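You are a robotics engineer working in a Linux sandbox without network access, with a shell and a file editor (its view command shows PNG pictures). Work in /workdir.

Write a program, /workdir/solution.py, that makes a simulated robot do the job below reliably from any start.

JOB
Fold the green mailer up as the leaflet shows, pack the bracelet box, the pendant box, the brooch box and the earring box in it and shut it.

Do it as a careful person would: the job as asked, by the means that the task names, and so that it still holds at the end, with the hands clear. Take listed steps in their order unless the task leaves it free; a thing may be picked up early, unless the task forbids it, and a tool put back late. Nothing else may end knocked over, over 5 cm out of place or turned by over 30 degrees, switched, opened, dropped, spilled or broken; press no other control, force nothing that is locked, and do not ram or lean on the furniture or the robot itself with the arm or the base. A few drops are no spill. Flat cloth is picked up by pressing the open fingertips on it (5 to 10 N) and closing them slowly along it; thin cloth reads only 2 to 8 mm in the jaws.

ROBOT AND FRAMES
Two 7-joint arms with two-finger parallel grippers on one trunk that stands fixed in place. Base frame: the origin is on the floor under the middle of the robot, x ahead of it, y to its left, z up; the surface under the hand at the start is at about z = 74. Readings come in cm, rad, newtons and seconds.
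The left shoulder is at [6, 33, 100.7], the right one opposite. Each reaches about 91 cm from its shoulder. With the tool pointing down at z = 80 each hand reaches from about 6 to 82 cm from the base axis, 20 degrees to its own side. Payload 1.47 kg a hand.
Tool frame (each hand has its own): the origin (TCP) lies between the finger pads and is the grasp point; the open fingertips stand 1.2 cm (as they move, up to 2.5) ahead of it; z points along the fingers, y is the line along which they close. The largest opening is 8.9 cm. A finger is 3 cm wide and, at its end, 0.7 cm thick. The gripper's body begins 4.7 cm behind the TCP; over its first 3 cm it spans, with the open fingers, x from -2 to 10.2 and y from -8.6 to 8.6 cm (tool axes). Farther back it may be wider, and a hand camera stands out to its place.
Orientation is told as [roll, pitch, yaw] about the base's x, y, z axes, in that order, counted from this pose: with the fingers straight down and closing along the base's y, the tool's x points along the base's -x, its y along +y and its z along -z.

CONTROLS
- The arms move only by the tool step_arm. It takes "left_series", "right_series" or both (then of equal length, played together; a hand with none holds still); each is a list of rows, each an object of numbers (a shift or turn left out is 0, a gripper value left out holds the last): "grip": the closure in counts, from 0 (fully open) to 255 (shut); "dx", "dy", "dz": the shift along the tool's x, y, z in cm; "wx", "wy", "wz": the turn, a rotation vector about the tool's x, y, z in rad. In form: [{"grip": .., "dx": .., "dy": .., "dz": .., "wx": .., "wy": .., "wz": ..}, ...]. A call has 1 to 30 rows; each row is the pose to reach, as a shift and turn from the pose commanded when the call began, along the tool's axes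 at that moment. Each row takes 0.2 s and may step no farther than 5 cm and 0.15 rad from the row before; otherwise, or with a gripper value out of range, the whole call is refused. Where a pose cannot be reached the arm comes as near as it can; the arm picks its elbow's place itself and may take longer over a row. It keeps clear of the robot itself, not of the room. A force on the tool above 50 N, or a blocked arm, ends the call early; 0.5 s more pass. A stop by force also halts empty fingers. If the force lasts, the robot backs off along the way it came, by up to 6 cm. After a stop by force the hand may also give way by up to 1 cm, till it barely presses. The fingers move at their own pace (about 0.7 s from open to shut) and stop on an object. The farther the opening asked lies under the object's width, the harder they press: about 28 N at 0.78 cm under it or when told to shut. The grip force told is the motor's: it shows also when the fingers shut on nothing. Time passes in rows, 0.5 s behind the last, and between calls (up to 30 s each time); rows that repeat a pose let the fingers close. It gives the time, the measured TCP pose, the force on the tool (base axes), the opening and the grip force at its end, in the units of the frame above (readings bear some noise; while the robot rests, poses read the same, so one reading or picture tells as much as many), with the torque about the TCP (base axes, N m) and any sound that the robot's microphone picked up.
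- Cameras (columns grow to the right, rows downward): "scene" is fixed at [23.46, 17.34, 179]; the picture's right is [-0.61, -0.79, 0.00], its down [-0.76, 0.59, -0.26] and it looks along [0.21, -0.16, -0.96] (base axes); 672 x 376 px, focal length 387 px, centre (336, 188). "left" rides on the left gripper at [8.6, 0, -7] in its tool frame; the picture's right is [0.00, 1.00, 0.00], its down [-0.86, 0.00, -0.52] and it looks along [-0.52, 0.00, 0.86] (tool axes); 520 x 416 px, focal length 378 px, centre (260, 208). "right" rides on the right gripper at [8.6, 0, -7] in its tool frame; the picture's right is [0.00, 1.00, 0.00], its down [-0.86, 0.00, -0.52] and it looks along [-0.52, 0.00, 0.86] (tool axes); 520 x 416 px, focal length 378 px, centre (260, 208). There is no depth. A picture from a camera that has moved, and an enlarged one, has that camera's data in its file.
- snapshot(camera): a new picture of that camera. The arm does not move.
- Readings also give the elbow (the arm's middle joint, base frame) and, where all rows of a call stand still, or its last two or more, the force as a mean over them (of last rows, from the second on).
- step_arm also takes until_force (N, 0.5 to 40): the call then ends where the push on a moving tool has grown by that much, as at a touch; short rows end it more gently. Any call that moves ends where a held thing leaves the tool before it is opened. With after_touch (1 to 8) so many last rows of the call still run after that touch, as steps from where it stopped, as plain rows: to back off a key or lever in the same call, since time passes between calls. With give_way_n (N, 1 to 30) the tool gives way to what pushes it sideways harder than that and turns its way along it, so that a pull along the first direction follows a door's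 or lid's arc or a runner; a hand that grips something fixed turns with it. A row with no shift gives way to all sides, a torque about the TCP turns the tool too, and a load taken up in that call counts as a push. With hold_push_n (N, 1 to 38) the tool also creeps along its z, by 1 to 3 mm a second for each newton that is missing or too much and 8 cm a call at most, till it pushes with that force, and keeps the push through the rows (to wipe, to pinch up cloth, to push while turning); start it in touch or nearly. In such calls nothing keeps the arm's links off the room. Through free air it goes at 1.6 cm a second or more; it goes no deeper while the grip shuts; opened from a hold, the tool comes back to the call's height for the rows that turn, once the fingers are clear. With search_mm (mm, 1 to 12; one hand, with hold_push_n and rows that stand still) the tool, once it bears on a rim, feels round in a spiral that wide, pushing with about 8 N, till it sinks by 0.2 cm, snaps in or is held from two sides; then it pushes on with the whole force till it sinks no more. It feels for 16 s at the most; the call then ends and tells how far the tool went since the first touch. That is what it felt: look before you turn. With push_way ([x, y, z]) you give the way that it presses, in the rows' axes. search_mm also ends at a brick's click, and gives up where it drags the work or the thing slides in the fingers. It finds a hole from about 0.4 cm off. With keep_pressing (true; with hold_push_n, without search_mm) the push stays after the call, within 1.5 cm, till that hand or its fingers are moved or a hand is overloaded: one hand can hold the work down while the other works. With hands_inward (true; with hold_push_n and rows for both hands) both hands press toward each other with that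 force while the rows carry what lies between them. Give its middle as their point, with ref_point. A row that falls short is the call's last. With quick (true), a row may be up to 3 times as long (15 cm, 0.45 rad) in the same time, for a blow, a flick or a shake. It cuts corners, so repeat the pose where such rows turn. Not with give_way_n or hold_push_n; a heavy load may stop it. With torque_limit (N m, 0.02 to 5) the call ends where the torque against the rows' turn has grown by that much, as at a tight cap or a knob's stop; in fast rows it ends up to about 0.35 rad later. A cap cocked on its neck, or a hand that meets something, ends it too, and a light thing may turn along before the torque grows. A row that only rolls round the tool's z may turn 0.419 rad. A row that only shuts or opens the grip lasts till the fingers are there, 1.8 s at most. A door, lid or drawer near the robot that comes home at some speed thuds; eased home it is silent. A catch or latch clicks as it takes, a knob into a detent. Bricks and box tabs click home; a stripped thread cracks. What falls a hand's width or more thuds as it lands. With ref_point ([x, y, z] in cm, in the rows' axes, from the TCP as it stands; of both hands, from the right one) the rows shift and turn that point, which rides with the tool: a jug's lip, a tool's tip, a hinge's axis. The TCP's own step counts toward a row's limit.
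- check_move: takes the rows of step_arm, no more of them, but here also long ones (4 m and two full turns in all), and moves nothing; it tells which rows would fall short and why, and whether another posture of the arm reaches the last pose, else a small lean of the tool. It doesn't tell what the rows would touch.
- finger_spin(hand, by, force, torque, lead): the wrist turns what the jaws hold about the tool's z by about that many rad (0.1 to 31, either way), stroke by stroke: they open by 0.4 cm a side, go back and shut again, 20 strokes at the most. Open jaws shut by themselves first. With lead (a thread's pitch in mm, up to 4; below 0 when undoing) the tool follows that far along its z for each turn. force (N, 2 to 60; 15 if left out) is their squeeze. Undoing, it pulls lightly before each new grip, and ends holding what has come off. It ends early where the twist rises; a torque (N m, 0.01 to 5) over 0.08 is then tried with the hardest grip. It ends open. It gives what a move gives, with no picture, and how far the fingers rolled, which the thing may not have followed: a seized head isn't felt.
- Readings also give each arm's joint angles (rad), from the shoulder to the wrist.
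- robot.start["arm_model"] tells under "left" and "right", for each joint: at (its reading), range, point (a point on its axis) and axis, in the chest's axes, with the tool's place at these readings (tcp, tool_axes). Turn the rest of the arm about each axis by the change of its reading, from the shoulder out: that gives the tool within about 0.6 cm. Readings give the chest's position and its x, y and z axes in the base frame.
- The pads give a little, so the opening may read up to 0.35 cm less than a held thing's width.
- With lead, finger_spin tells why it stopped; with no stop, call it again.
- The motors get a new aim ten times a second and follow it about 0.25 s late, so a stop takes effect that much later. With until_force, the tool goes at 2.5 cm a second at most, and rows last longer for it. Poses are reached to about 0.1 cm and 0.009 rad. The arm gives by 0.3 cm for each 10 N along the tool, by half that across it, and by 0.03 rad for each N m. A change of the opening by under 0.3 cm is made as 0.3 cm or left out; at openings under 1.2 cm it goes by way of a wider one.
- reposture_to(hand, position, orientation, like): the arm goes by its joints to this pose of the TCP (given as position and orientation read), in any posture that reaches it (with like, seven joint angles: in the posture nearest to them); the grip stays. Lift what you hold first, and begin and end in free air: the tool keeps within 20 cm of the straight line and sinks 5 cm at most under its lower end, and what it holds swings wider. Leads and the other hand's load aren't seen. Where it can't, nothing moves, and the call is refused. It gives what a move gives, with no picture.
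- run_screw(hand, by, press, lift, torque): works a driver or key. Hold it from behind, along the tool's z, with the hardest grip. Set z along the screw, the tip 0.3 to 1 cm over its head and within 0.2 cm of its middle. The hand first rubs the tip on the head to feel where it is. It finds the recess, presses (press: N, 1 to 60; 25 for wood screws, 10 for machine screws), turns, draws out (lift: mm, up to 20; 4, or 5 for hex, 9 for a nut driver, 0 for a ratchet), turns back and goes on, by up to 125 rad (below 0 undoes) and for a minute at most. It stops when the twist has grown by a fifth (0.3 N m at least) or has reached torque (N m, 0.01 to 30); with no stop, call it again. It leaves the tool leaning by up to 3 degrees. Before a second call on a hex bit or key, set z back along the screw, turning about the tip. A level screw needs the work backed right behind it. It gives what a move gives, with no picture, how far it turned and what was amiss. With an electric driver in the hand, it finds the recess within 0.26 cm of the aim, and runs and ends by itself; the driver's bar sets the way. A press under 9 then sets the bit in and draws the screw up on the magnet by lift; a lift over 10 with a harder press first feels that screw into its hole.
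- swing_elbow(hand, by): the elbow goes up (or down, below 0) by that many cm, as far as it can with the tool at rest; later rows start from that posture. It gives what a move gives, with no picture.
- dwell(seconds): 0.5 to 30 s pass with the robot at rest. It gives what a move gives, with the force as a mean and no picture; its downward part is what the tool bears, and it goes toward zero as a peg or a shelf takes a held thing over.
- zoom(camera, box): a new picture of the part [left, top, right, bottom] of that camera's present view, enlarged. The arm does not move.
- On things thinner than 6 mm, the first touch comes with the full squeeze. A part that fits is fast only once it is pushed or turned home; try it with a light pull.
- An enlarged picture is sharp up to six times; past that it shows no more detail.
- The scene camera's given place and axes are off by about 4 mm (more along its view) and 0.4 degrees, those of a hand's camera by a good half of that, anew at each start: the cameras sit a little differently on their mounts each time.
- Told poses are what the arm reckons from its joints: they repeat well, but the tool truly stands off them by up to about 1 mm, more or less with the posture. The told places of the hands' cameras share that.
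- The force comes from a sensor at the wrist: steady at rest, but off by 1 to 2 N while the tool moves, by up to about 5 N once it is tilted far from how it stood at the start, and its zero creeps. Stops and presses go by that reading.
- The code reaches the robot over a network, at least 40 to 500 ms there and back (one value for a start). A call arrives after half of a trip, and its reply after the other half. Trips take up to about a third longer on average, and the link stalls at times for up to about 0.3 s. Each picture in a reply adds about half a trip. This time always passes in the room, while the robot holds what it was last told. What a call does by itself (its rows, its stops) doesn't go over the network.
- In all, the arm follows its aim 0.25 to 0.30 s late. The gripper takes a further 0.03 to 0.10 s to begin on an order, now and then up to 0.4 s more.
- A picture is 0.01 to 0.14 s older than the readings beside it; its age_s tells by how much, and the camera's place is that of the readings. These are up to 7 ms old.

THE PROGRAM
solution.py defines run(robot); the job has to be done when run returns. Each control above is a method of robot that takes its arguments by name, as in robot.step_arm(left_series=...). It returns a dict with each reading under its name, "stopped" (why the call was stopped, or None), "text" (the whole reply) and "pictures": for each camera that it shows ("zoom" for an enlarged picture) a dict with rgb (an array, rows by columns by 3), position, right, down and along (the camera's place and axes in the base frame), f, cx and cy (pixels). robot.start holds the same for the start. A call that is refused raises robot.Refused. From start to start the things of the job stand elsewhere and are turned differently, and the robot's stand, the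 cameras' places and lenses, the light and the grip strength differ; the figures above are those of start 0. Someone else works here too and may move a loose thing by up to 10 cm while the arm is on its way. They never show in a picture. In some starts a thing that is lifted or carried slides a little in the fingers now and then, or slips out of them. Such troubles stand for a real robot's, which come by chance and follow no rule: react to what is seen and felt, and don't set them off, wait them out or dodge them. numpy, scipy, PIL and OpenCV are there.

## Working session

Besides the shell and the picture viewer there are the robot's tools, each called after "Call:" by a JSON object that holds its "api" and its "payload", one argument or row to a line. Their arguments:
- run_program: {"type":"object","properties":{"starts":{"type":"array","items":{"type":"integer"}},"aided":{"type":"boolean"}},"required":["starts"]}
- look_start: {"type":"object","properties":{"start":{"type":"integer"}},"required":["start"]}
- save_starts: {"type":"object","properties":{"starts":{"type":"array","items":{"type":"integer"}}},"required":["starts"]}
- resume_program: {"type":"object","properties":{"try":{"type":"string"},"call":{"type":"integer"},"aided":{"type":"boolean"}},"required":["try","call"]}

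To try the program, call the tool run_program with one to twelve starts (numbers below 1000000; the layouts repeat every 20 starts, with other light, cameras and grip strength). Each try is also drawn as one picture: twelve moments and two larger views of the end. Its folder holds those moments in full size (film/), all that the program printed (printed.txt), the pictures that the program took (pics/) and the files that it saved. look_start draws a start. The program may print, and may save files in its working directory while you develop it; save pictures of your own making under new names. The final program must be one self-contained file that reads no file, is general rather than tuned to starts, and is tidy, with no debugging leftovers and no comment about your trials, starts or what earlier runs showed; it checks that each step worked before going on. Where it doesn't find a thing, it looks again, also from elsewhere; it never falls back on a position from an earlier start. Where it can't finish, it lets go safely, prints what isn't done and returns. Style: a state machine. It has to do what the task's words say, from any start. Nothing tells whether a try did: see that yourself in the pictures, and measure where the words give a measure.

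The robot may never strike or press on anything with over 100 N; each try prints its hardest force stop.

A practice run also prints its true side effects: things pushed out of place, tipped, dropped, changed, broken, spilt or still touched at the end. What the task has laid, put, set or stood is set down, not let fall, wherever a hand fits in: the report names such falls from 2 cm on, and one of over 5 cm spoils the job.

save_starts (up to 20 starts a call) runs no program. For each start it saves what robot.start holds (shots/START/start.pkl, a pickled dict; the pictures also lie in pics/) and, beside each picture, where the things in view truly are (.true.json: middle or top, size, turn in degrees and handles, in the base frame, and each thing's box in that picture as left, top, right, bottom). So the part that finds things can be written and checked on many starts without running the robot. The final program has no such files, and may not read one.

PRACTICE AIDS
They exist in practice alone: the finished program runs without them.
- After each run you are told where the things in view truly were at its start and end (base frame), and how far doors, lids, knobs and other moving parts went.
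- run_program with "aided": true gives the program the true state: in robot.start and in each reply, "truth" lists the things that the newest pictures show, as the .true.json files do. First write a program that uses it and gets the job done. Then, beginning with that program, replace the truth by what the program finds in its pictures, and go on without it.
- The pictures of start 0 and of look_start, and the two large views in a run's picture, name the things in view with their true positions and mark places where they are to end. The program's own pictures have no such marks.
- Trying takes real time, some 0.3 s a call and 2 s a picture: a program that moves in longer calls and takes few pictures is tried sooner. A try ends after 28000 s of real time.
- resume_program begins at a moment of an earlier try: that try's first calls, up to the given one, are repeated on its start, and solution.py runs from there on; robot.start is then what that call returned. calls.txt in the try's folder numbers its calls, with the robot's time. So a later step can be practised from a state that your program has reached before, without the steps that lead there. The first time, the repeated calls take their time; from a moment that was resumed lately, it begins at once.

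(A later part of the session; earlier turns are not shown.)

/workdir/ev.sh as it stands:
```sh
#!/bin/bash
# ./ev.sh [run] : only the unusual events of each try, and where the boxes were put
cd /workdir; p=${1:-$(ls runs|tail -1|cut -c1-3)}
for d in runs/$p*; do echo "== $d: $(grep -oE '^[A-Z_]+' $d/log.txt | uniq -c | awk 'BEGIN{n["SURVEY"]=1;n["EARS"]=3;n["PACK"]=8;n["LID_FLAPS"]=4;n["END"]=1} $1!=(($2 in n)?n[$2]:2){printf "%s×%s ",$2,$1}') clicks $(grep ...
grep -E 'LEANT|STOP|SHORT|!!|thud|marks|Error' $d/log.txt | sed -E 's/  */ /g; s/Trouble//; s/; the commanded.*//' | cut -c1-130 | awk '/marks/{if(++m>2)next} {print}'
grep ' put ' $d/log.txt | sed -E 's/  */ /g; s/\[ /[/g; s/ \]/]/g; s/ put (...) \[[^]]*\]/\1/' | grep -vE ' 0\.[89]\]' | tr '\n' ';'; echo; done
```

Call:
{"api": "run_program", "payload": {
  "starts": [7,10,11,12,15,16,18,19],
  "aided": true
}}

```text
start 7: the program ran to its end; ended at 1137 s after 502 calls; force stops 0; side effects: none; picture: runs/077_start7/film.png
truly, at the start (base frame, cm): green mailer middle [37.6, -14.8, 74.1], turned -77.0 degrees; bracelet box middle [50.0, 9.9, 74.8], turned 168.0 degrees; green mailer inside top [38.0, -14.7, 74.3], turned -77.0 degrees; pendant box middle [60.6, -28.2, 74.8], turned -170.0 degrees; brooch box middle [54.7, -43.4, 74.8], turned 172.0 degrees; earring box middle [55.5, 22.5, 74.8], turned -45.0 degrees; green mailer left back ear middle [43.1, -1.2, 74.1], turned to 0.0 degrees (shut 90.0, open 0.0); green mailer left lid wing middle [51.8, -0.3, 74.1], turned to 0.0 degrees (shut 90.0, open 0.0); green mailer left inner wall middle [33.1, 4.0, 74.1], turned to 0.0 degrees (shut 90.0, open 0.0); green mailer right wall top middle [41.3, -30.5, 74.1], turned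 to 0.0 degrees (shut 90.0, open 0.0); green mailer right outer wall middle [40.6, -27.3, 74.1], turned to -0.0 degrees (shut 90.0, open 0.0); green mailer left wall top middle [33.9, 0.8, 74.1], turned to 0.0 degrees (shut 90.0, open 0.0); green mailer right inner wall middle [42.1, -33.6, 74.1], turned to 0.0 degrees (shut 90.0, open 0.0); green mailer left outer wall middle [34.6, -2.4, 74.1], turned to -0.0 degrees (shut 90.0, open 0.0); green mailer right back ear middle [48.6, -24.5, 74.1], turned to 0.0 degrees (shut 90.0, open 0.0); green mailer right front ear middle [32.1, -28.4, 74.1], turned to -0.0 degrees (shut 90.0, open 0.0)
truly, at the end (base frame, cm): green mailer left wall top middle [44.2, 9.7, 80.1], turned to 85.6 degrees (shut 90.0, open 0.0); green mailer right wall top middle [43.8, -9.3, 80.0], turned to 90.9 degrees (shut 90.0, open 0.0); green mailer left outer wall middle [44.2, 10.1, 77.1], turned to 89.5 degrees (shut 90.0, open 0.0); green mailer left lid wing middle [44.2, 9.0, 77.7], turned to 89.0 degrees (shut 90.0, open 0.0); green mailer left inner wall middle [44.2, 9.4, 77.2], turned to 93.7 degrees (shut 90.0, open 0.0); green mailer right outer wall middle [43.8, -9.6, 77.1], turned to 89.5 degrees (shut 90.0, open 0.0); green mailer right lid wing middle [43.8, -8.5, 77.6], turned to 89.0 degrees (shut 90.0, open 0.0); green mailer right inner wall middle [43.8, -8.9, 77.1], turned to 88.4 degrees (shut 90.0, open 0.0); green mailer lid middle [44.0, 0.2, 79.8], turned to 91.2 degrees (shut 90.0, open 0.0); green mailer front wall middle [38.3, 0.4, 77.1], turned to 89.2 degrees (shut 90.0, open 0.0); green mailer tuck flap middle [38.6, 0.3, 77.0], turned to 88.4 degrees (shut 90.0, open 0.0); gold box neck middle [53.0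, -55.0, 75.7], turned -84.0 degrees; green mailer back wall middle [49.6, 0.1, 77.1], turned to 91.2 degrees (shut 90.0, open 0.0)
truly, parts that move: green mailer left back ear turns from 90 (shut) to 0 (open) degrees: 0 at the start, -39.7 to 144.6 on the way, 89.5 at the end; green mailer left lid wing turns from 90 (shut) to 0 (open) degrees: 0 at the start, -1 to 166.2 on the way, 89 at the end; green mailer left inner wall turns from 90 (shut) to 0 (open) degrees: 0 at the start, 0 to 109.2 on the way, 93.7 at the end; green mailer right wall top turns from 90 (shut) to 0 (open) degrees: 0 at the start, -0.5 to 99 on the way, 90.9 at the end; green mailer right outer wall turns from 90 (shut) to 0 (open) degrees: -0 at the start, -0 to 90.4 on the way, 89.5 at the end; green mailer left wall top turns from 90 (shut) to 0 (open) degrees: 0 at the start, 0 to 97.8 on the way, 85.6 at the end; green mailer right inner wall turns from 90 (shut) to 0 (open) degrees: 0 at the start, 0 to 109.1 on the way, 88.4 at the end; green mailer left outer wall turns from 90 (shut) to 0 (open) degrees: -0 at the start, -0 to 90.5 on the way, 89.5 at the end

start 10: the program ran to its end; ended at 1409 s after 642 calls; force stops 0; side effects: none; picture: runs/077_start10/film.png
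truly, at the start (base frame, cm): green mailer middle [36.4, 3.4, 74.1], turned -126.0 degrees; bracelet box middle [25.5, 22.7, 74.8], turned 114.0 degrees; green mailer inside top [36.7, 3.2, 74.3], turned -126.0 degrees; pendant box middle [59.0, -33.5, 74.8], turned -117.0 degrees; brooch box middle [35.9, -29.6, 74.8], turned -42.0 degrees; earring box middle [45.6, 31.2, 74.8], turned 71.0 degrees; green mailer right lid wing middle [43.8, -15.5, 74.1], turned to 0.0 degrees (shut 90.0, open 0.0); green mailer right back ear middle [36.1, -11.3, 74.1], turned to 0.0 degrees (shut 90.0, open 0.0); green mailer lid middle [50.2, -6.7, 74.1], turned to -0.0 degrees (shut 90.0, open 0.0); green mailer back wall middle [43.4, -1.7, 74.1], turned to -0.0 degrees (shut 90.0, open 0.0); green mailer tuck flap middle [56.7, -11.5, 74.1], turned to -0.0 degrees (shut 90.0, open 0.0); green mailer right outer wall middle [28.8, -6.9, 74.1], turned to -0.0 degrees (shut 90.0, open 0.0); green mailer right wall top middle [26.9, -9.6, 74.1], turned to 0.0 degrees (shut 90.0, open 0.0); green mailer right inner wall middle [25.0, -12.2, 74.1], turned to 0.0 degrees (shut 90.0, open 0.0); green mailer left lid wing middle [56.6, 2.0, 74.1], turned to 0.0 degrees (shut 90.0, open 0.0); green mailer left front ear middle [36.7, 18.1, 74.1], turned to -0.0 degrees (shut 90.0, open 0.0)
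truly, at the end (base frame, cm): green mailer right wall top middle [43.9, -9.5, 80.1], turned to 88.4 degrees (shut 90.0, open 0.0); green mailer left wall top middle [43.7, 9.5, 80.0], turned to 93.8 degrees (shut 90.0, open 0.0); green mailer right outer wall middle [43.9, -9.9, 77.1], turned to 89.5 degrees (shut 90.0, open 0.0); green mailer left outer wall middle [43.7, 9.8, 77.1], turned to 89.6 degrees (shut 90.0, open 0.0); green mailer right lid wing middle [43.9, -8.8, 77.6], turned to 89.0 degrees (shut 90.0, open 0.0); green mailer left lid wing middle [43.7, 8.7, 77.7], turned to 89.0 degrees (shut 90.0, open 0.0); green mailer right inner wall middle [43.9, -9.2, 77.2], turned to 90.9 degrees (shut 90.0, open 0.0); green mailer left inner wall middle [43.7, 9.1, 77.1], turned to 85.5 degrees (shut 90.0, open 0.0); gold box neck middle [48.0, -50.0, 75.7], turned -84.0 degrees; ring box lid middle [31.5, -49.5, 74.8], turned -97.0 degrees; green mailer lid middle [43.8, 0.0, 79.8], turned to 91.2 degrees (shut 90.0, open 0.0); green mailer front wall middle [38.1, -0.1, 77.1], turned to 89.2 degrees (shut 90.0, open 0.0); green mailer tuck flap middle [38.4, -0.1, 77.0], turned to 88.4 degrees (shut 90.0, open 0.0); green mailer back wall middle [49.4, 0.0, 77.1], turned to 91.2 degrees (shut 90.0, open 0.0)
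truly, parts that move: green mailer right lid wing turns from 90 (shut) to 0 (open) degrees: 0 at the start, 0 to 166.6 on the way, 89 at the end; green mailer right back ear turns from 90 (shut) to 0 (open) degrees: 0 at the start, -36.5 to 145.7 on the way, 89.5 at the end; green mailer lid turns from 90 (shut) to 0 (open) degrees: -0 at the start, -8.8 to 91.2 on the way, 91.2 at the end; green mailer back wall turns from 90 (shut) to 0 (open) degrees: -0 at the start, -0 to 151.6 on the way, 91.2 at the end; green mailer tuck flap turns from 90 (shut) to 0 (open) degrees: -0 at the start, -0.2 to 139.2 on the way, 88.4 at the end; green mailer right outer wall turns from 90 (shut) to 0 (open) degrees: -0 at the start, -0 to 90.4 on the way, 89.5 at the end; green mailer right wall top turns from 90 (shut) to 0 (open) degrees: 0 at the start, -0.5 to 99.1 on the way, 88.4 at the end; green mailer right inner wall turns from 90 (shut) to 0 (open) degrees: 0 at the start, 0 to 108.8 on the way, 90.9 at the end
Trying to fold the tuck flap and the wings: the fingers read 0.00 cm on the tuck flap.
Trying to fold the tuck flap and the wings: the fingers read 0.00 cm on the tuck flap.
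Trying to fold the tuck flap and the wings: the fingers read 0.00 cm on the tuck flap.
Trying to fold the tuck flap and the wings: the fingers read 0.00 cm on the tuck flap.
Trying to fold the tuck flap and the wings: the fingers read 0.00 cm on the tuck flap.

start 11: the program ran to its end; ended at 1114 s after 524 calls; force stops 0; side effects: none; picture: runs/077_start11/film.png
truly, at the start (base frame, cm): green mailer middle [42.0, 9.4, 74.1], turned -88.0 degrees; bracelet box middle [62.5, 31.7, 74.8], turned 14.0 degrees; green mailer inside top [42.4, 9.4, 74.3], turned -88.0 degrees; pendant box middle [60.6, -9.3, 74.8], turned -130.0 degrees; brooch box middle [44.5, -19.7, 74.8], turned 22.0 degrees; earring box middle [48.0, 37.4, 74.8], turned 158.0 degrees; green mailer right inner wall middle [42.7, -9.9, 74.1], turned to 0.0 degrees (shut 90.0, open 0.0); green mailer right wall top middle [42.6, -6.6, 74.1], turned to 0.0 degrees (shut 90.0, open 0.0); green mailer right outer wall middle [42.5, -3.4, 74.1], turned to -0.0 degrees (shut 90.0, open 0.0); green mailer right back ear middle [50.9, -2.3, 74.1], turned to 0.0 degrees (shut 90.0, open 0.0); green mailer right front ear middle [34.0, -2.8, 74.1], turned to -0.0 degrees (shut 90.0, open 0.0); green mailer left outer wall middle [41.6, 22.2, 74.1], turned to -0.0 degrees (shut 90.0, open 0.0); green mailer left wall top middle [41.5, 25.5, 74.1], turned to 0.0 degrees (shut 90.0, open 0.0); green mailer right lid wing middle [59.5, -0.9, 74.1], turned to 0.0 degrees (shut 90.0, open 0.0); green mailer left inner wall middle [41.4, 28.7, 74.1], turned to 0.0 degrees (shut 90.0, open 0.0); green mailer left front ear middle [33.2, 21.1, 74.1], turned to -0.0 degrees (shut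 90.0, open 0.0)
truly, at the end (base frame, cm): green mailer right wall top middle [44.5, -9.8, 80.1], turned to 89.1 degrees (shut 90.0, open 0.0); ring box lid middle [36.5, -39.5, 74.8], turned -97.0 degrees; green mailer left wall top middle [44.0, 9.3, 80.1], turned to 87.0 degrees (shut 90.0, open 0.0); gold box neck middle [53.0, -40.0, 75.7], turned -84.0 degrees; green mailer right outer wall middle [44.5, -10.1, 77.1], turned to 89.5 degrees (shut 90.0, open 0.0); green mailer left outer wall middle [44.0, 9.6, 77.1], turned to 89.5 degrees (shut 90.0, open 0.0); green mailer right lid wing middle [44.5, -9.0, 77.6], turned to 89.0 degrees (shut 90.0, open 0.0); green mailer right inner wall middle [44.5, -9.4, 77.2], turned to 90.2 degrees (shut 90.0, open 0.0); green mailer left lid wing middle [44.1, 8.5, 77.7], turned to 89.0 degrees (shut 90.0, open 0.0); green mailer left inner wall middle [44.0, 8.9, 77.2], turned to 92.3 degrees (shut 90.0, open 0.0); green mailer lid middle [44.3, -0.3, 79.8], turned to 91.2 degrees (shut 90.0, open 0.0); ring box base middle [43.0, -55.0, 75.0], turned -90.0 degrees; green mailer front wall middle [38.6, -0.4, 77.1], turned to 89.2 degrees (shut 90.0, open 0.0); green mailer tuck flap middle [38.9, -0.4, 77.0], turned to 88.4 degrees (shut 90.0, open 0.0); green mailer back wall middle [49.8, -0.1, 77.1], turned to 91.2 degrees (shut 90.0, open 0.0)
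truly, parts that move: green mailer right inner wall turns from 90 (shut) to 0 (open) degrees: 0 at the start, 0 to 109 on the way, 90.2 at the end; green mailer right wall top turns from 90 (shut) to 0 (open) degrees: 0 at the start, -0.4 to 99 on the way, 89.1 at the end; green mailer right outer wall turns from 90 (shut) to 0 (open) degrees: -0 at the start, -0 to 90.5 on the way, 89.5 at the end; green mailer right back ear turns from 90 (shut) to 0 (open) degrees: 0 at the start, -35.5 to 147.5 on the way, 89.5 at the end; green mailer right front ear turns from 90 (shut) to 0 (open) degrees: -0 at the start, -29.1 to 148.5 on the way, 89.5 at the end; green mailer left outer wall turns from 90 (shut) to 0 (open) degrees: -0 at the start, -0 to 90.5 on the way, 89.5 at the end; green mailer left wall top turns from 90 (shut) to 0 (open) degrees: 0 at the start, 0 to 98.1 on the way, 87 at the end; green mailer right lid wing turns from 90 (shut) to 0 (open) degrees: 0 at the start, 0 to 172 on the way, 89 at the end
Trying to pack the boxes: the brooch box has moved.

start 12: the program ran to its end; ended at 1172 s after 524 calls; force stops 0; side effects: none; picture: runs/077_start12/film.png
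truly, at the start (base frame, cm): green mailer middle [45.5, -8.3, 74.1], turned -97.0 degrees; bracelet box middle [58.6, 23.1, 74.8], turned 36.0 degrees; green mailer inside top [45.9, -8.4, 74.3], turned -97.0 degrees; pendant box middle [70.6, -25.2, 74.8], turned 175.0 degrees; brooch box middle [54.5, -39.7, 74.8], turned 24.0 degrees; earring box middle [43.0, 24.3, 74.8], turned 81.0 degrees; green mailer right wall top middle [43.6, -24.3, 74.1], turned to 0.0 degrees (shut 90.0, open 0.0); green mailer right inner wall middle [43.2, -27.5, 74.1], turned to 0.0 degrees (shut 90.0, open 0.0); green mailer right outer wall middle [43.9, -21.0, 74.1], turned to -0.0 degrees (shut 90.0, open 0.0); green mailer right back ear middle [52.5, -21.2, 74.1], turned to 0.0 degrees (shut 90.0, open 0.0); green mailer left inner wall middle [47.7, 10.9, 74.1], turned to 0.0 degrees (shut 90.0, open 0.0); green mailer left wall top middle [47.4, 7.7, 74.1], turned to 0.0 degrees (shut 90.0, open 0.0); green mailer right front ear middle [35.6, -19.2, 74.1], turned to -0.0 degrees (shut 90.0, open 0.0); green mailer left outer wall middle [47.0, 4.4, 74.1], turned to -0.0 degrees (shut 90.0, open 0.0); green mailer left front ear middle [38.5, 4.6, 74.1], turned to -0.0 degrees (shut 90.0, open 0.0); green mailer right lid wing middle [61.2, -21.1, 74.1], turned to 0.0 degrees (shut 90.0, open 0.0)
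truly, at the end (base frame, cm): green mailer left wall top middle [44.0, 9.9, 80.1], turned to 86.4 degrees (shut 90.0, open 0.0); green mailer right wall top middle [44.3, -9.1, 80.1], turned to 88.9 degrees (shut 90.0, open 0.0); green mailer left outer wall middle [44.0, 10.2, 77.1], turned to 89.5 degrees (shut 90.0, open 0.0); green mailer left lid wing middle [44.1, 9.1, 77.7], turned to 89.0 degrees (shut 90.0, open 0.0); green mailer left inner wall middle [44.0, 9.5, 77.2], turned to 92.9 degrees (shut 90.0, open 0.0); green mailer right outer wall middle [44.3, -9.5, 77.1], turned to 89.5 degrees (shut 90.0, open 0.0); green mailer right lid wing middle [44.3, -8.4, 77.6], turned to 89.0 degrees (shut 90.0, open 0.0); green mailer right inner wall middle [44.3, -8.8, 77.2], turned to 90.4 degrees (shut 90.0, open 0.0); green mailer lid middle [44.2, 0.4, 79.8], turned to 91.2 degrees (shut 90.0, open 0.0); gold box neck middle [58.0, -50.0, 75.7], turned -84.0 degrees; green mailer front wall middle [38.4, 0.3, 77.1], turned to 89.2 degrees (shut 90.0, open 0.0); green mailer tuck flap middle [38.7, 0.3, 77.0], turned to 88.4 degrees (shut 90.0, open 0.0); green mailer back wall middle [49.7, 0.5, 77.1], turned to 91.2 degrees (shut 90.0, open 0.0)
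truly, parts that move: green mailer right wall top turns from 90 (shut) to 0 (open) degrees: 0 at the start, -0.5 to 99.1 on the way, 88.9 at the end; green mailer right inner wall turns from 90 (shut) to 0 (open) degrees: 0 at the start, 0 to 108.8 on the way, 90.4 at the end; green mailer right outer wall turns from 90 (shut) to 0 (open) degrees: -0 at the start, -0 to 90.4 on the way, 89.5 at the end; green mailer right back ear turns from 90 (shut) to 0 (open) degrees: 0 at the start, -35 to 144.7 on the way, 89.5 at the end; green mailer left inner wall turns from 90 (shut) to 0 (open) degrees: 0 at the start, 0 to 109.1 on the way, 92.9 at the end; green mailer left wall top turns from 90 (shut) to 0 (open) degrees: 0 at the start, 0 to 98.8 on the way, 86.4 at the end; green mailer right front ear turns from 90 (shut) to 0 (open) degrees: -0 at the start, -27.4 to 149.6 on the way, 89.5 at the end; green mailer left outer wall turns from 90 (shut) to 0 (open) degrees: -0 at the start, -0 to 90.5 on the way, 89.5 at the end
Trying to pack the boxes: the brooch box is not properly in the fingers.

start 15: the program ran to its end; ended at 214 s after 107 calls; force stops 0; side effects: none; picture: runs/077_start15/film.png
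truly, at the start (base frame, cm): green mailer middle [56.6, 4.3, 74.1], turned -116.0 degrees; bracelet box middle [60.9, 36.9, 74.8], turned -160.0 degrees; green mailer inside top [56.9, 4.1, 74.3], turned -116.0 degrees; pendant box middle [51.9, -30.2, 74.8], turned 123.0 degrees; brooch box middle [74.5, -27.3, 74.8], turned 83.0 degrees; earring box middle [46.6, 27.1, 74.8], turned 114.0 degrees; green mailer right lid wing middle [67.1, -13.0, 74.1], turned to 0.0 degrees (shut 90.0, open 0.0); green mailer right back ear middle [58.8, -10.2, 74.1], turned to 0.0 degrees (shut 90.0, open 0.0); green mailer right inner wall middle [48.0, -13.0, 74.1], turned to 0.0 degrees (shut 90.0, open 0.0); green mailer right wall top middle [49.4, -10.1, 74.1], turned to 0.0 degrees (shut 90.0, open 0.0); green mailer right outer wall middle [50.9, -7.2, 74.1], turned to -0.0 degrees (shut 90.0, open 0.0); green mailer lid middle [71.8, -3.2, 74.1], turned to -0.0 degrees (shut 90.0, open 0.0); green mailer back wall middle [64.3, 0.5, 74.1], turned to -0.0 degrees (shut 90.0, open 0.0); green mailer tuck flap middle [79.1, -6.8, 74.1], turned to -0.0 degrees (shut 90.0, open 0.0); green mailer right front ear middle [43.7, -2.7, 74.1], turned to -0.0 degrees (shut 90.0, open 0.0); green mailer left front ear middle [54.3, 18.8, 74.1], turned to -0.0 degrees (shut 90.0, open 0.0)
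truly, at the end (base frame, cm): green mailer middle [50.9, 0.1, 74.2], turned -90.0 degrees; bracelet box middle [60.9, 36.9, 74.8], turned -160.0 degrees; green mailer inside top [51.3, 0.1, 74.3], turned -90.0 degrees; pendant box middle [52.0, -33.3, 74.8], turned 123.0 degrees; brooch box middle [74.5, -27.3, 74.8], turned 83.0 degrees; earring box middle [46.6, 31.8, 74.8], turned 114.0 degrees; green mailer left inner wall middle [51.0, 19.4, 74.2], turned to -0.0 degrees (shut 90.0, open 0.0); green mailer right inner wall middle [50.8, -19.2, 74.2], turned to 0.1 degrees (shut 90.0, open 0.0); green mailer left front ear middle [43.0, 12.2, 75.8], turned to -0.0 degrees (shut 90.0, open 0.0); green mailer right front ear middle [42.8, -11.8, 75.8], turned to -0.0 degrees (shut 90.0, open 0.0); green mailer left wall top middle [51.0, 16.2, 74.2], turned to -0.0 degrees (shut 90.0, open 0.0); green mailer right wall top middle [50.8, -16.0, 74.2], turned to -0.1 degrees (shut 90.0, open 0.0); green mailer left outer wall middle [51.0, 12.9, 74.2], turned to 0.5 degrees (shut 90.0, open 0.0); green mailer right outer wall middle [50.8, -12.7, 74.2], turned to 0.0 degrees (shut 90.0, open 0.0); ring box lid middle [51.5, -49.5, 74.8], turned -97.0 degrees; green mailer left back ear middle [59.1, 12.1, 75.5], turned to -0.1 degrees (shut 90.0, open 0.0)
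truly, parts that move: green mailer right lid wing turns from 90 (shut) to 0 (open) degrees: 0 at the start, 0 to 0.4 on the way, 0.4 at the end; green mailer right back ear turns from 90 (shut) to 0 (open) degrees: 0 at the start, -1.8 to 0.2 on the way, 0.2 at the end; green mailer right inner wall turns from 90 (shut) to 0 (open) degrees: 0 at the start, -0.2 to 0.1 on the way, 0.1 at the end; green mailer right wall top turns from 90 (shut) to 0 (open) degrees: 0 at the start, -0.3 to 0 on the way, -0.1 at the end; green mailer right outer wall turns from 90 (shut) to 0 (open) degrees: -0 at the start, -0 to 3.2 on the way, 0 at the end; green mailer lid turns from 90 (shut) to 0 (open) degrees: -0 at the start, -0.1 to 1.7 on the way, -0 at the end; green mailer back wall turns from 90 (shut) to 0 (open) degrees: -0 at the start, -0 to 67.5 on the way, 29.2 at the end; green mailer tuck flap turns from 90 (shut) to 0 (open) degrees: -0 at the start, -0 to -0 on the way, 0 at the end
Trying to raise the back wall: the arms cannot reach the work.
Trying to raise the back wall: the arms cannot reach the work.
Trying to raise the back wall: the arms cannot reach the work.
Trying to raise the back wall: the arms cannot reach the work.
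Not done: raise the back wall; raise the front wall; fold the ears in; raise the side flaps; roll the left wall down; roll the right wall down; pack the boxes; fold the tuck flap and the wings; shut the lid.

start 16: the program ran to its end; ended at 1043 s after 499 calls; force stops 0; side effects: sample pendant broken; picture: runs/077_start16/film.png
truly, at the start (base frame, cm): green mailer middle [40.7, -4.4, 74.1], turned -111.0 degrees; bracelet box middle [51.8, 26.6, 74.8], turned 28.0 degrees; green mailer inside top [41.1, -4.5, 74.3], turned -111.0 degrees; pendant box middle [58.2, -38.5, 74.8], turned -83.0 degrees; brooch box middle [50.8, -30.2, 74.8], turned -102.0 degrees; earring box middle [59.7, 8.3, 74.8], turned 173.0 degrees; green mailer left wall top middle [46.5, 10.6, 74.1], turned to 0.0 degrees (shut 90.0, open 0.0); green mailer left outer wall middle [45.3, 7.6, 74.1], turned to -0.0 degrees (shut 90.0, open 0.0); green mailer left inner wall middle [47.6, 13.6, 74.1], turned to 0.0 degrees (shut 90.0, open 0.0); green mailer left front ear middle [37.1, 9.8, 74.1], turned to -0.0 degrees (shut 90.0, open 0.0); green mailer left back ear middle [52.9, 3.7, 74.1], turned to 0.0 degrees (shut 90.0, open 0.0); green mailer front wall middle [32.7, -1.3, 74.1], turned to 0.0 degrees (shut 90.0, open 0.0); green mailer back wall middle [48.7, -7.5, 74.1], turned to -0.0 degrees (shut 90.0, open 0.0); green mailer left lid wing middle [60.6, -0.4, 74.1], turned to 0.0 degrees (shut 90.0, open 0.0); green mailer right back ear middle [44.3, -18.6, 74.1], turned to 0.0 degrees (shut 90.0, open 0.0); green mailer right inner wall middle [33.8, -22.4, 74.1], turned to 0.0 degrees (shut 90.0, open 0.0)
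truly, at the end (base frame, cm): green mailer right wall top middle [43.4, -9.8, 80.1], turned to 88.3 degrees (shut 90.0, open 0.0); green mailer left wall top middle [43.4, 9.3, 80.1], turned to 86.2 degrees (shut 90.0, open 0.0); green mailer right outer wall middle [43.4, -10.1, 77.1], turned to 89.5 degrees (shut 90.0, open 0.0); green mailer left outer wall middle [43.4, 9.6, 77.1], turned to 89.5 degrees (shut 90.0, open 0.0); green mailer right lid wing middle [43.5, -9.0, 77.6], turned to 89.0 degrees (shut 90.0, open 0.0); green mailer right inner wall middle [43.4, -9.4, 77.2], turned to 91.1 degrees (shut 90.0, open 0.0); green mailer left lid wing middle [43.4, 8.5, 77.7], turned to 89.0 degrees (shut 90.0, open 0.0); green mailer left inner wall middle [43.4, 8.9, 77.2], turned to 93.1 degrees (shut 90.0, open 0.0); green mailer lid middle [43.4, -0.2, 79.8], turned to 91.1 degrees (shut 90.0, open 0.0); ring box lid middle [41.5, -54.5, 74.8], turned -97.0 degrees; green mailer front wall middle [37.7, -0.3, 77.1], turned to 89.2 degrees (shut 90.0, open 0.0); green mailer tuck flap middle [38.0, -0.3, 77.0], turned to 88.4 degrees (shut 90.0, open 0.0); green mailer back wall middle [49.0, -0.2, 77.1], turned to 91.3 degrees (shut 90.0, open 0.0)
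truly, parts that move: green mailer left wall top turns from 90 (shut) to 0 (open) degrees: 0 at the start, 0 to 97.9 on the way, 86.2 at the end; green mailer left outer wall turns from 90 (shut) to 0 (open) degrees: -0 at the start, -0.4 to 90.5 on the way, 89.5 at the end; green mailer left inner wall turns from 90 (shut) to 0 (open) degrees: 0 at the start, 0 to 107.6 on the way, 93.1 at the end; green mailer left front ear turns from 90 (shut) to 0 (open) degrees: -0 at the start, -26.9 to 152 on the way, 89.5 at the end; green mailer left back ear turns from 90 (shut) to 0 (open) degrees: 0 at the start, -33.9 to 144.6 on the way, 89.5 at the end; green mailer front wall turns from 90 (shut) to 0 (open) degrees: 0 at the start, 0 to 149.1 on the way, 89.2 at the end; green mailer back wall turns from 90 (shut) to 0 (open) degrees: -0 at the start, -0 to 150.7 on the way, 91.3 at the end; green mailer left lid wing turns from 90 (shut) to 0 (open) degrees: 0 at the start, 0 to 168.6 on the way, 89 at the end

start 18: the program ran to its end; ended at 998 s after 487 calls; force stops 0; side effects: none; picture: runs/077_start18/film.png
truly, at the start (base frame, cm): green mailer middle [40.9, 2.6, 74.1], turned -90.0 degrees; bracelet box middle [55.2, 19.9, 74.8], turned 167.0 degrees; green mailer inside top [41.3, 2.6, 74.3], turned -90.0 degrees; pendant box middle [33.6, -35.7, 74.8], turned -130.0 degrees; brooch box middle [65.1, -29.6, 74.8], turned 153.0 degrees; earring box middle [62.6, 28.1, 74.8], turned -103.0 degrees; green mailer left wall top middle [40.9, 18.7, 74.1], turned to 0.0 degrees (shut 90.0, open 0.0); green mailer left inner wall middle [41.0, 21.9, 74.1], turned to 0.0 degrees (shut 90.0, open 0.0); green mailer left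 outer wall middle [40.9, 15.4, 74.1], turned to -0.0 degrees (shut 90.0, open 0.0); green mailer left back ear middle [49.4, 14.6, 74.1], turned to 0.0 degrees (shut 90.0, open 0.0); green mailer left front ear middle [32.5, 14.6, 74.1], turned to -0.0 degrees (shut 90.0, open 0.0); green mailer right inner wall middle [40.8, -16.7, 74.1], turned to 0.0 degrees (shut 90.0, open 0.0); green mailer right wall top middle [40.8, -13.5, 74.1], turned to 0.0 degrees (shut 90.0, open 0.0); green mailer left lid wing middle [58.1, 13.4, 74.1], turned to 0.0 degrees (shut 90.0, open 0.0); green mailer right outer wall middle [40.9, -10.2, 74.1], turned to -0.0 degrees (shut 90.0, open 0.0); green mailer back wall middle [49.5, 2.6, 74.1], turned to -0.0 degrees (shut 90.0, open 0.0)
truly, at the end (base frame, cm): green mailer left wall top middle [44.3, 9.9, 80.1], turned to 87.6 degrees (shut 90.0, open 0.0); green mailer right wall top middle [44.4, -9.1, 80.1], turned to 88.4 degrees (shut 90.0, open 0.0); green mailer left outer wall middle [44.3, 10.2, 77.1], turned to 89.5 degrees (shut 90.0, open 0.0); green mailer left lid wing middle [44.4, 9.1, 77.7], turned to 89.0 degrees (shut 90.0, open 0.0); green mailer left inner wall middle [44.3, 9.5, 77.2], turned to 91.7 degrees (shut 90.0, open 0.0); green mailer right outer wall middle [44.4, -9.5, 77.1], turned to 89.5 degrees (shut 90.0, open 0.0); green mailer right lid wing middle [44.5, -8.4, 77.6], turned to 89.0 degrees (shut 90.0, open 0.0); green mailer right inner wall middle [44.4, -8.8, 77.2], turned to 90.9 degrees (shut 90.0, open 0.0); green mailer lid middle [44.4, 0.4, 79.8], turned to 91.2 degrees (shut 90.0, open 0.0); ring box lid middle [36.5, -54.5, 74.8], turned -97.0 degrees; green mailer front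 wall middle [38.7, 0.4, 77.1], turned to 89.2 degrees (shut 90.0, open 0.0); green mailer tuck flap middle [39.0, 0.4, 77.0], turned to 88.4 degrees (shut 90.0, open 0.0); gold box neck middle [53.0, -55.0, 75.7], turned -84.0 degrees; green mailer back wall middle [50.0, 0.4, 77.1], turned to 91.2 degrees (shut 90.0, open 0.0)
truly, parts that move: green mailer left wall top turns from 90 (shut) to 0 (open) degrees: 0 at the start, 0 to 98.3 on the way, 87.6 at the end; green mailer left inner wall turns from 90 (shut) to 0 (open) degrees: 0 at the start, 0 to 109.1 on the way, 91.7 at the end; green mailer left outer wall turns from 90 (shut) to 0 (open) degrees: -0 at the start, -0.1 to 90.5 on the way, 89.5 at the end; green mailer left back ear turns from 90 (shut) to 0 (open) degrees: 0 at the start, -34.7 to 144.6 on the way, 89.5 at the end; green mailer left front ear turns from 90 (shut) to 0 (open) degrees: -0 at the start, -32.6 to 151.3 on the way, 89.5 at the end; green mailer right inner wall turns from 90 (shut) to 0 (open) degrees: 0 at the start, 0 to 109.1 on the way, 90.9 at the end; green mailer right wall top turns from 90 (shut) to 0 (open) degrees: 0 at the start, -0.5 to 97.9 on the way, 88.4 at the end; green mailer left lid wing turns from 90 (shut) to 0 (open) degrees: 0 at the start, 0 to 167.1 on the way, 89 at the end

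start 19: the program ran to its end; ended at 1079 s after 525 calls; force stops 0; side effects: none; picture: runs/077_start19/film.png
truly, at the start (base frame, cm): green mailer middle [39.5, 4.3, 74.1], turned -83.0 degrees; bracelet box middle [59.9, 32.7, 74.8], turned -104.0 degrees; green mailer inside top [39.8, 4.4, 74.3], turned -83.0 degrees; pendant box middle [55.6, -31.7, 74.8], turned 105.0 degrees; brooch box middle [32.1, -22.7, 74.8], turned -102.0 degrees; earring box middle [50.9, 29.4, 74.8], turned 45.0 degrees; green mailer right inner wall middle [41.8, -14.8, 74.1], turned to 0.0 degrees (shut 90.0, open 0.0); green mailer right wall top middle [41.4, -11.6, 74.1], turned to 0.0 degrees (shut 90.0, open 0.0); green mailer left inner wall middle [37.1, 23.5, 74.1], turned to 0.0 degrees (shut 90.0, open 0.0); green mailer left wall top middle [37.5, 20.3, 74.1], turned to -0.0 degrees (shut 90.0, open 0.0); green mailer right outer wall middle [41.0, -8.4, 74.1], turned to -0.0 degrees (shut 90.0, open 0.0); green mailer left outer wall middle [37.9, 17.0, 74.1], turned to -0.0 degrees (shut 90.0, open 0.0); green mailer right back ear middle [49.3, -6.5, 74.1], turned to 0.0 degrees (shut 90.0, open 0.0); green mailer left back ear middle [46.4, 17.3, 74.1], turned to 0.0 degrees (shut 90.0, open 0.0); green mailer right front ear middle [32.5, -8.6, 74.1], turned to -0.0 degrees (shut 90.0, open 0.0); green mailer left front ear middle [29.6, 15.2, 74.1], turned to -0.0 degrees (shut 90.0, open 0.0)
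truly, at the end (base frame, cm): green mailer left wall top middle [44.4, 9.9, 80.1], turned to 88.9 degrees (shut 90.0, open 0.0); green mailer right wall top middle [44.7, -9.1, 80.0], turned to 91.3 degrees (shut 90.0, open 0.0); green mailer left outer wall middle [44.4, 10.3, 77.1], turned to 89.5 degrees (shut 90.0, open 0.0); green mailer left lid wing middle [44.4, 9.2, 77.7], turned to 89.0 degrees (shut 90.0, open 0.0); green mailer left inner wall middle [44.4, 9.6, 77.2], turned to 90.4 degrees (shut 90.0, open 0.0); green mailer right outer wall middle [44.7, -9.4, 77.1], turned to 89.5 degrees (shut 90.0, open 0.0); green mailer right lid wing middle [44.7, -8.3, 77.6], turned to 89.0 degrees (shut 90.0, open 0.0); green mailer right inner wall middle [44.7, -8.7, 77.1], turned to 88.0 degrees (shut 90.0, open 0.0); gold box neck middle [48.0, -50.0, 75.7], turned -84.0 degrees; ring box lid middle [31.5, -49.5, 74.8], turned -97.0 degrees; green mailer lid middle [44.6, 0.4, 79.8], turned to 91.2 degrees (shut 90.0, open 0.0); green mailer front wall middle [38.8, 0.3, 77.1], turned to 89.2 degrees (shut 90.0, open 0.0); green mailer tuck flap middle [39.1, 0.3, 77.0], turned to 88.4 degrees (shut 90.0, open 0.0); green mailer back wall middle [50.1, 0.5, 77.1], turned to 91.2 degrees (shut 90.0, open 0.0)
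truly, parts that move: green mailer right inner wall turns from 90 (shut) to 0 (open) degrees: 0 at the start, -0.1 to 108.1 on the way, 88 at the end; green mailer right wall top turns from 90 (shut) to 0 (open) degrees: 0 at the start, -0.4 to 99.1 on the way, 91.3 at the end; green mailer left inner wall turns from 90 (shut) to 0 (open) degrees: 0 at the start, 0 to 108.8 on the way, 90.4 at the end; green mailer left wall top turns from 90 (shut) to 0 (open) degrees: -0 at the start, -0 to 99 on the way, 88.9 at the end; green mailer right outer wall turns from 90 (shut) to 0 (open) degrees: -0 at the start, -0 to 90.5 on the way, 89.5 at the end; green mailer left outer wall turns from 90 (shut) to 0 (open) degrees: -0 at the start, -0 to 90.5 on the way, 89.5 at the end; green mailer right back ear turns from 90 (shut) to 0 (open) degrees: 0 at the start, -35.9 to 144.9 on the way, 89.5 at the end; green mailer left back ear turns from 90 (shut) to 0 (open) degrees: 0 at the start, -35.9 to 142.7 on the way, 89.5 at the end
```

```bash
cd /workdir && ./ev.sh 077 | cut -c1-220 | head -120; wc -l src/*.py
```

```text
== runs/077_start10: CLEAR×3 EARS×4 LID_FLAPS×9  clicks 2
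 !! ('the fingers read 0.00 cm on the tuck flap') #413
 !! ('the fingers read 0.00 cm on the tuck flap') #437
 !! ('the fingers read 0.00 cm on the tuck flap') #461
 !! ('the fingers read 0.00 cm on the tuck flap') #521
 !! ('the fingers read 0.00 cm on the tuck flap') #581
pen [3.9 0.02 1.1] 0;ear [-1.91 3.4 1.1] 0;bro [-1.92 -3.12 1.1] 0;bra [-0.87 0.47 2.8] 0;
== runs/077_start11: CLEAR×3 EARS×4 PACK×11  clicks 2
 marks -inf
 marks -inf
 !! ('the brooch box has moved') #347
pen [3.9 -0.11 1.1] -0;ear [-2.17 3.52 1.1] 0;bro [-1.71 -3.16 1.1] -0;bra [-1.12 -0.07 2.8] 0;
== runs/077_start12: CLEAR×3 PACK×11  clicks 2
 marks -inf
 marks -inf
 !! ('the brooch box is not properly in the fingers') #340
pen [4.12 0.08 1.1] 0;ear [-1.61 3.45 1.1] 0;bro [-1.89 -3.24 1.1] -1;bra [-1.15 0.1 2.8] 0;
== runs/077_start15: CLEAR×3 BREAK_IN×3 BACK_WALL×4  clicks 0
 marks -inf -inf -inf -inf -inf -inf -inf -inf -inf -inf -inf -inf
 !! ('the arms cannot reach the work') #98
 marks -inf -inf -inf -inf -inf -inf -inf -inf -inf -inf -inf -inf
 !! ('the arms cannot reach the work') #101
 !! ('the arms cannot reach the work') #104
 !! ('the arms cannot reach the work') #107

== runs/077_start16: CLEAR×4 BREAK_IN×3  clicks 2
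pen [3.16 -0.14 1.1] -0;ear [-1.96 3.37 1.1] 0;bro [-1.71 -3.14 1.1] -0;bra [-0.93 0.07 2.8] -0;
== runs/077_start18: EARS×4 PACK×9  clicks 2
 marks -inf
 marks -inf
pen [4.2 -0.03 1.1] 0;ear [-1.62 3.47 1.1] 0;bro [-1.36 -3.08 1.1] -0;bra [-0.98 0.2 2.8] 0;
== runs/077_start19: CLEAR×5 BREAK_IN×3 EARS×4  clicks 2
pen [4.37 0.01 1.1] 0;ear [-1.76 3.44 1.1] 1;bro [-1.42 -3.24 1.1] -0;bra [-1.03 0.15 2.8] -0;
== runs/077_start7: CLEAR×4 PACK×9  clicks 2
 marks -inf
 marks -inf
pen [3.62 -0. 1.1] -0;ear [-1.86 3.43 1.1] -0;bro [-1.52 -3.03 1.1] -0;bra [-1.1 -0.12 2.8] 0;
     1 src/arms_saved.py
   123 src/dev.py
    13 src/e1.py
    22 src/e2.py
    41 src/e3.py
    17 src/e4.py
    14 src/e5.py
     8 src/e6.py
     2 src/e7.py
     5 src/e8.py
    23 src/e9.py
   111 src/lib0.py
   450 src/p1_geometry.py
   244 src/p2_rig.py
   361 src/p3_sight.py
   380 src/p4_fold.py
   105 src/p5_lid.py
   207 src/p6_pack.py
   255 src/p7_job.py
  2382 total
```

```bash
cd /workdir && cat src/p7_job.py
```

```text
# ----------------------------------------------------------------------------- the job

class State(enum.Enum):
    SURVEY = "find the mailer and the boxes"
    CLEAR = "clear the room for folding"
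    BREAK_IN = "break in the long creases"
    BACK_WALL = "raise the back wall"
    FRONT_WALL = "raise the front wall"
    EARS = "fold the ears in"
    LOOSEN = "raise the side flaps"
    LEFT_WALL = "roll the left wall down"
    RIGHT_WALL = "roll the right wall down"
    PACK = "pack the boxes"
    LID_FLAPS = "fold the tuck flap and the wings"
    SHUT = "shut the lid"
    DONE = "done"


TURNS_ALLOWED = collections.defaultdict(lambda: 8, {State.CLEAR: 16, State.PACK: 24, State.LID_FLAPS: 10})
TROUBLES_IN_A_ROW = 4
LONG_WALLS = [("back",), ("front",)]


def flap(side):
    return tuple((part, side) for part in ("outer", "top", "inner"))


class Job:
    """The state machine. A state looks at what is there; it passes on if its work is done, else it acts and looks again."""

    def __init__(self, robot):
        self.robot, self.rig = robot, Rig(robot)
        self.sight = Sight(self.rig)
        self.folder, self.packer = Folder(self.rig, self.sight), Packer(self.rig, self.sight)
        self.turns, self.done = collections.Counter(), set()
        self.overfold = {"back": None, "front": None}
        self.flat_place = self.bench = None

    def run(self, state=State.SURVEY):
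        troubles = 0
        while state is not State.DONE and self.turns[state] < TURNS_ALLOWED[state] and troubles < TROUBLES_IN_A_ROW:
            self.turns[state] += 1
            try:
                self.let_go()
                state, troubles = getattr(self, state.name.lower())(), 0
            except (Trouble, self.robot.Refused) as trouble:
                print(f"Trying to {state.value}: {trouble}.")
                self.sight.latest.clear()
                troubles += 1
        if state is not State.DONE:
            for _ in range(3):
                with contextlib.suppress(Trouble, self.robot.Refused):
                    self.let_go()
            print("Not done:", "; ".join(s.value for s in list(State)[list(State).index(state):-1]) + ".")

    def let_go(self):
        """Frees both hands, the one that holds the mailer down last."""
        self.rig.planned = {}
        if self.packer.holder:
            self.packer.put_back(self.folder.mailer)
        for hand in sorted(HANDS, key=lambda hand: hand != self.rig.moved_last):
            self.rig.withdraw(hand)

    def look(self, groups, from_above=False):
        """Measures the mailer's place and some creases; gives the angles of all."""
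        self.folder.mailer = self.sight.find_mailer(self.folder.mailer, groups, from_above)
        return self.folder.mailer.folds

    def look_at_lid(self):
        return self.look([("lid",), ("tuck",), (("wing", 1),), (("wing", -1),)], from_above=True)

    def look_at_walls(self):
        """Ears that are folded in do not show against the card, so each is taken for that until it is seen."""
        self.assume(dict.fromkeys(EARS, 75.0))
        return self.look(LONG_WALLS + [(ear,) for ear in EARS])

    def assume(self, folds):
        """Notes the angles of creases that the cameras cannot measure."""
        self.folder.mailer = self.folder.mailer.folded(folds)

    def off_bench(self):
        mailer = self.folder.mailer
        return np.linalg.norm(mailer.origin - self.bench.origin) > 2.5 or abs(mailer.yaw) > 6

    def aside(self):
        """Where the left arm has room to roll the left wall down."""
        y = np.clip(self.rig.room_width["left"] - 70, -17, -13)
        return Mailer(max(50, self.bench.origin[0]), y, 0)

    def box(self, name):
        self.packer.boxes[name] = self.packer.boxes[name] or self.sight.find_box(name)
        return self.packer.boxes[name]

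    def spots(self, box, kept_clear, near):
        """Some places on the table with room for a box and the fingers, the nearest to a point first."""
        table, radius = self.sight.table, np.linalg.norm(box.size) / 2
        others = table.under([other for other in self.packer.boxes.values() if other and other.name != box.name], 0)
        reach = np.minimum(*[np.linalg.norm(table.cells - arm.points[1, :2], axis=2) for arm in self.rig.arms.values()])
        fitting = (table.room(table.free & ~others) > radius + 2) & (table.room(~kept_clear) > radius + 0.5) & (reach < 68)
        costs = np.linalg.norm(table.cells - near, axis=2) + 1.5 * np.abs(reach - np.clip(reach, 34, 56))
        spots = []
        for spot in table.cells[fitting][np.argsort(costs[fitting])]:
            if len(spots) < 5 and all(np.linalg.norm(spot - other) > 7 for other in spots):
                spots.append(spot)
        return spots

    def survey(self):
        self.folder.mailer, self.packer.boxes = self.sight.survey(1 + self.turns[State.SURVEY])
        near, far = self.sight.table.free_stretch(14)
        self.rig.room_width["left"] = max(OWN_WIDTH["left"], self.sight.table.left_edge())
        y = min(0.0, self.rig.room_width["left"] - 52)
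        self.flat_place = Mailer(max(near + 9, min(max(44, near + 13), far - 31)), y, 0)
        self.bench = Mailer(max(44, near + 8), y, 0)
        return State.CLEAR

    def folding_room(self):
        """The cells that the flat mailer and the low parts of the hands will sweep."""
        table, blank = self.sight.table, self.folder.mailer
        sweep = [a.towards(b, t) for a, b in ((blank, self.flat_place), (self.flat_place, self.bench)) for t in span(0, 1, 0.1)]
        fields = [place.world([(x, y, 0) for x, y in mirrored([(near, half), (far, half)])]) for place, near, far, half in
                  ((blank, -16, 0, 7), (self.flat_place, -18, 0, 7), (self.bench, -14, 14, 28), (self.aside(), -8, 8, 16))]
        return table.under(sweep, 1.0) | table.cover(fields)

    def clear(self):
        self.look([])
        room = self.folding_room()
        for box in [self.box(name) for name in BOX_SIZES]:
            if (self.sight.table.under([box], 0) & room).any():
                places = [box.placed(*spot, box.yaw) for spot in self.spots(box, room, box.origin[:2])]
                self.packer.shift_box(box, places, self.folder.mailer)
                return State.CLEAR
        return State.BREAK_IN

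    def break_in(self):
        folds = self.look([("front",), ("back",), ("base", "back"), ("front",)])
        if folds["base"] > 10:
            self.folder.rock_onto_base()
            return State.BREAK_IN
        self.assume({"base": 0.0})
        if folds["back"] > 15 and folds["front"] > 12:
            return State.BACK_WALL
        self.folder.break_back_crease(self.flat_place)
        return State.BREAK_IN

    def next_overfold(self, wall):
        """How far to fold a long wall over: by as much more as it stands short of upright. None if it will do."""
        angle, last = self.look_at_walls()[wall], self.overfold[wall]
        if angle > 79.5:
            return None
        self.overfold[wall] = 150.5 if last is None or angle < 60 else min(162.0, last + (83 - angle) / 2)
        return self.overfold[wall]

    def back_wall(self):
        angle = self.next_overfold("back")
        if angle is None:
            return State.FRONT_WALL
        self.folder.raise_back_wall(angle)
        return State.BACK_WALL

    def front_wall(self):
        angle = self.next_overfold("front")
        if angle is None:
            return State.EARS
        self.folder.raise_front_wall(angle)
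        return State.FRONT_WALL

    def ears(self):
        folds = self.look_at_walls()
        if self.off_bench():
            self.folder.slide_to(self.bench)
            return State.EARS
        for side in (1, -1):
            if ("ears", side) not in self.done or min(folds["front ear", side], folds["back ear", side]) < 15:
                self.folder.fold_ears(side)
                self.done.add(("ears", side))
                return State.EARS
        self.assume(dict.fromkeys(EARS, 75.0))
        return State.LOOSEN

    def loosen(self):
        if self.look([*LONG_WALLS, flap(-1)[:1], flap(-1)[1:]])["outer", -1] > 15:
            return State.LEFT_WALL
        if self.off_bench():
            self.folder.slide_to(self.bench)
        else:
            self.folder.loosen_flap(-1)
        return State.LOOSEN

    def side_wall(self, side, place):
        """True if the wall of one side is locked: it stands, and has clicked or has been pressed twice."""
        folds = self.look([*LONG_WALLS, flap(side), flap(side)[:1], flap(side)[1:], flap(-side)[:1]])
        if self.turns["locking", side] >= 2 and folds["outer", side] > 80:
            self.assume(dict.fromkeys([*flap(side), ("front ear", side), ("back ear", side)], 90.0))
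            return True
        self.turns["locking", side] += 2 if self.folder.fold_side(side, place) else 1
        self.assume(dict.fromkeys(flap(side), 90.0))
        return False

    def left_wall(self):
        return State.RIGHT_WALL if self.side_wall(1, self.aside()) else State.LEFT_WALL

    def right_wall(self):
        return State.PACK if self.side_wall(-1, self.bench) else State.RIGHT_WALL

    def pack(self):
        self.look([("lid",)])
        mailer, name = self.folder.mailer, next(name for name in SLOTS if name not in self.done)
        if self.packer.boxes[name] is None and self.sight.in_tray(name, mailer):
            self.done.add(name)
            return State.LID_FLAPS if self.done >= set(SLOTS) else State.PACK
        if self.off_bench():
            self.folder.slide_to(self.bench)
            return State.PACK
        box = self.box(name)
        option = self.packer.packing_option(box, mailer, 0.3 + 0.7 * self.turns[name])
        if option:
            self.packer.pack_box(box, option, mailer)
        else:
            self.turns[name] += 1
            near = mailer.world((4, math.copysign(22, box.origin[1]), 0))[:2]
            self.packer.make_handy(box, self.spots(box, self.sight.table.under([mailer], 6), near), mailer)
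        return State.PACK

    def lid_flaps(self):
        folds = self.look_at_lid()
        side = next((side for side in (-1, 1) if folds["wing", side] < 80), None)
        if self.off_bench():
            self.folder.slide_to(self.bench)
        elif folds["tuck"] < 27:
            self.folder.break_tuck(-1)
            self.assume({"tuck": 58.0})
        elif side:
            self.folder.fold_wing(side)
        else:
            return State.SHUT
        return State.LID_FLAPS

    def shut(self):
        lid = self.look([("lid",), ("tuck",)])["lid"]
        if lid > 80 and "lid" in self.done:
            return State.DONE
        if lid < 30:
            self.folder.swing_lid(1)
        else:
            self.folder.come_onto_lid(1)
        self.assume({"lid": 90.0, "tuck": 90.0, ("wing", 1): 90.0, ("wing", -1): 90.0})
        self.folder.press_lid(1)
        self.done.add("lid")
        return State.SHUT


def run(robot):
    Job(robot).run()
```

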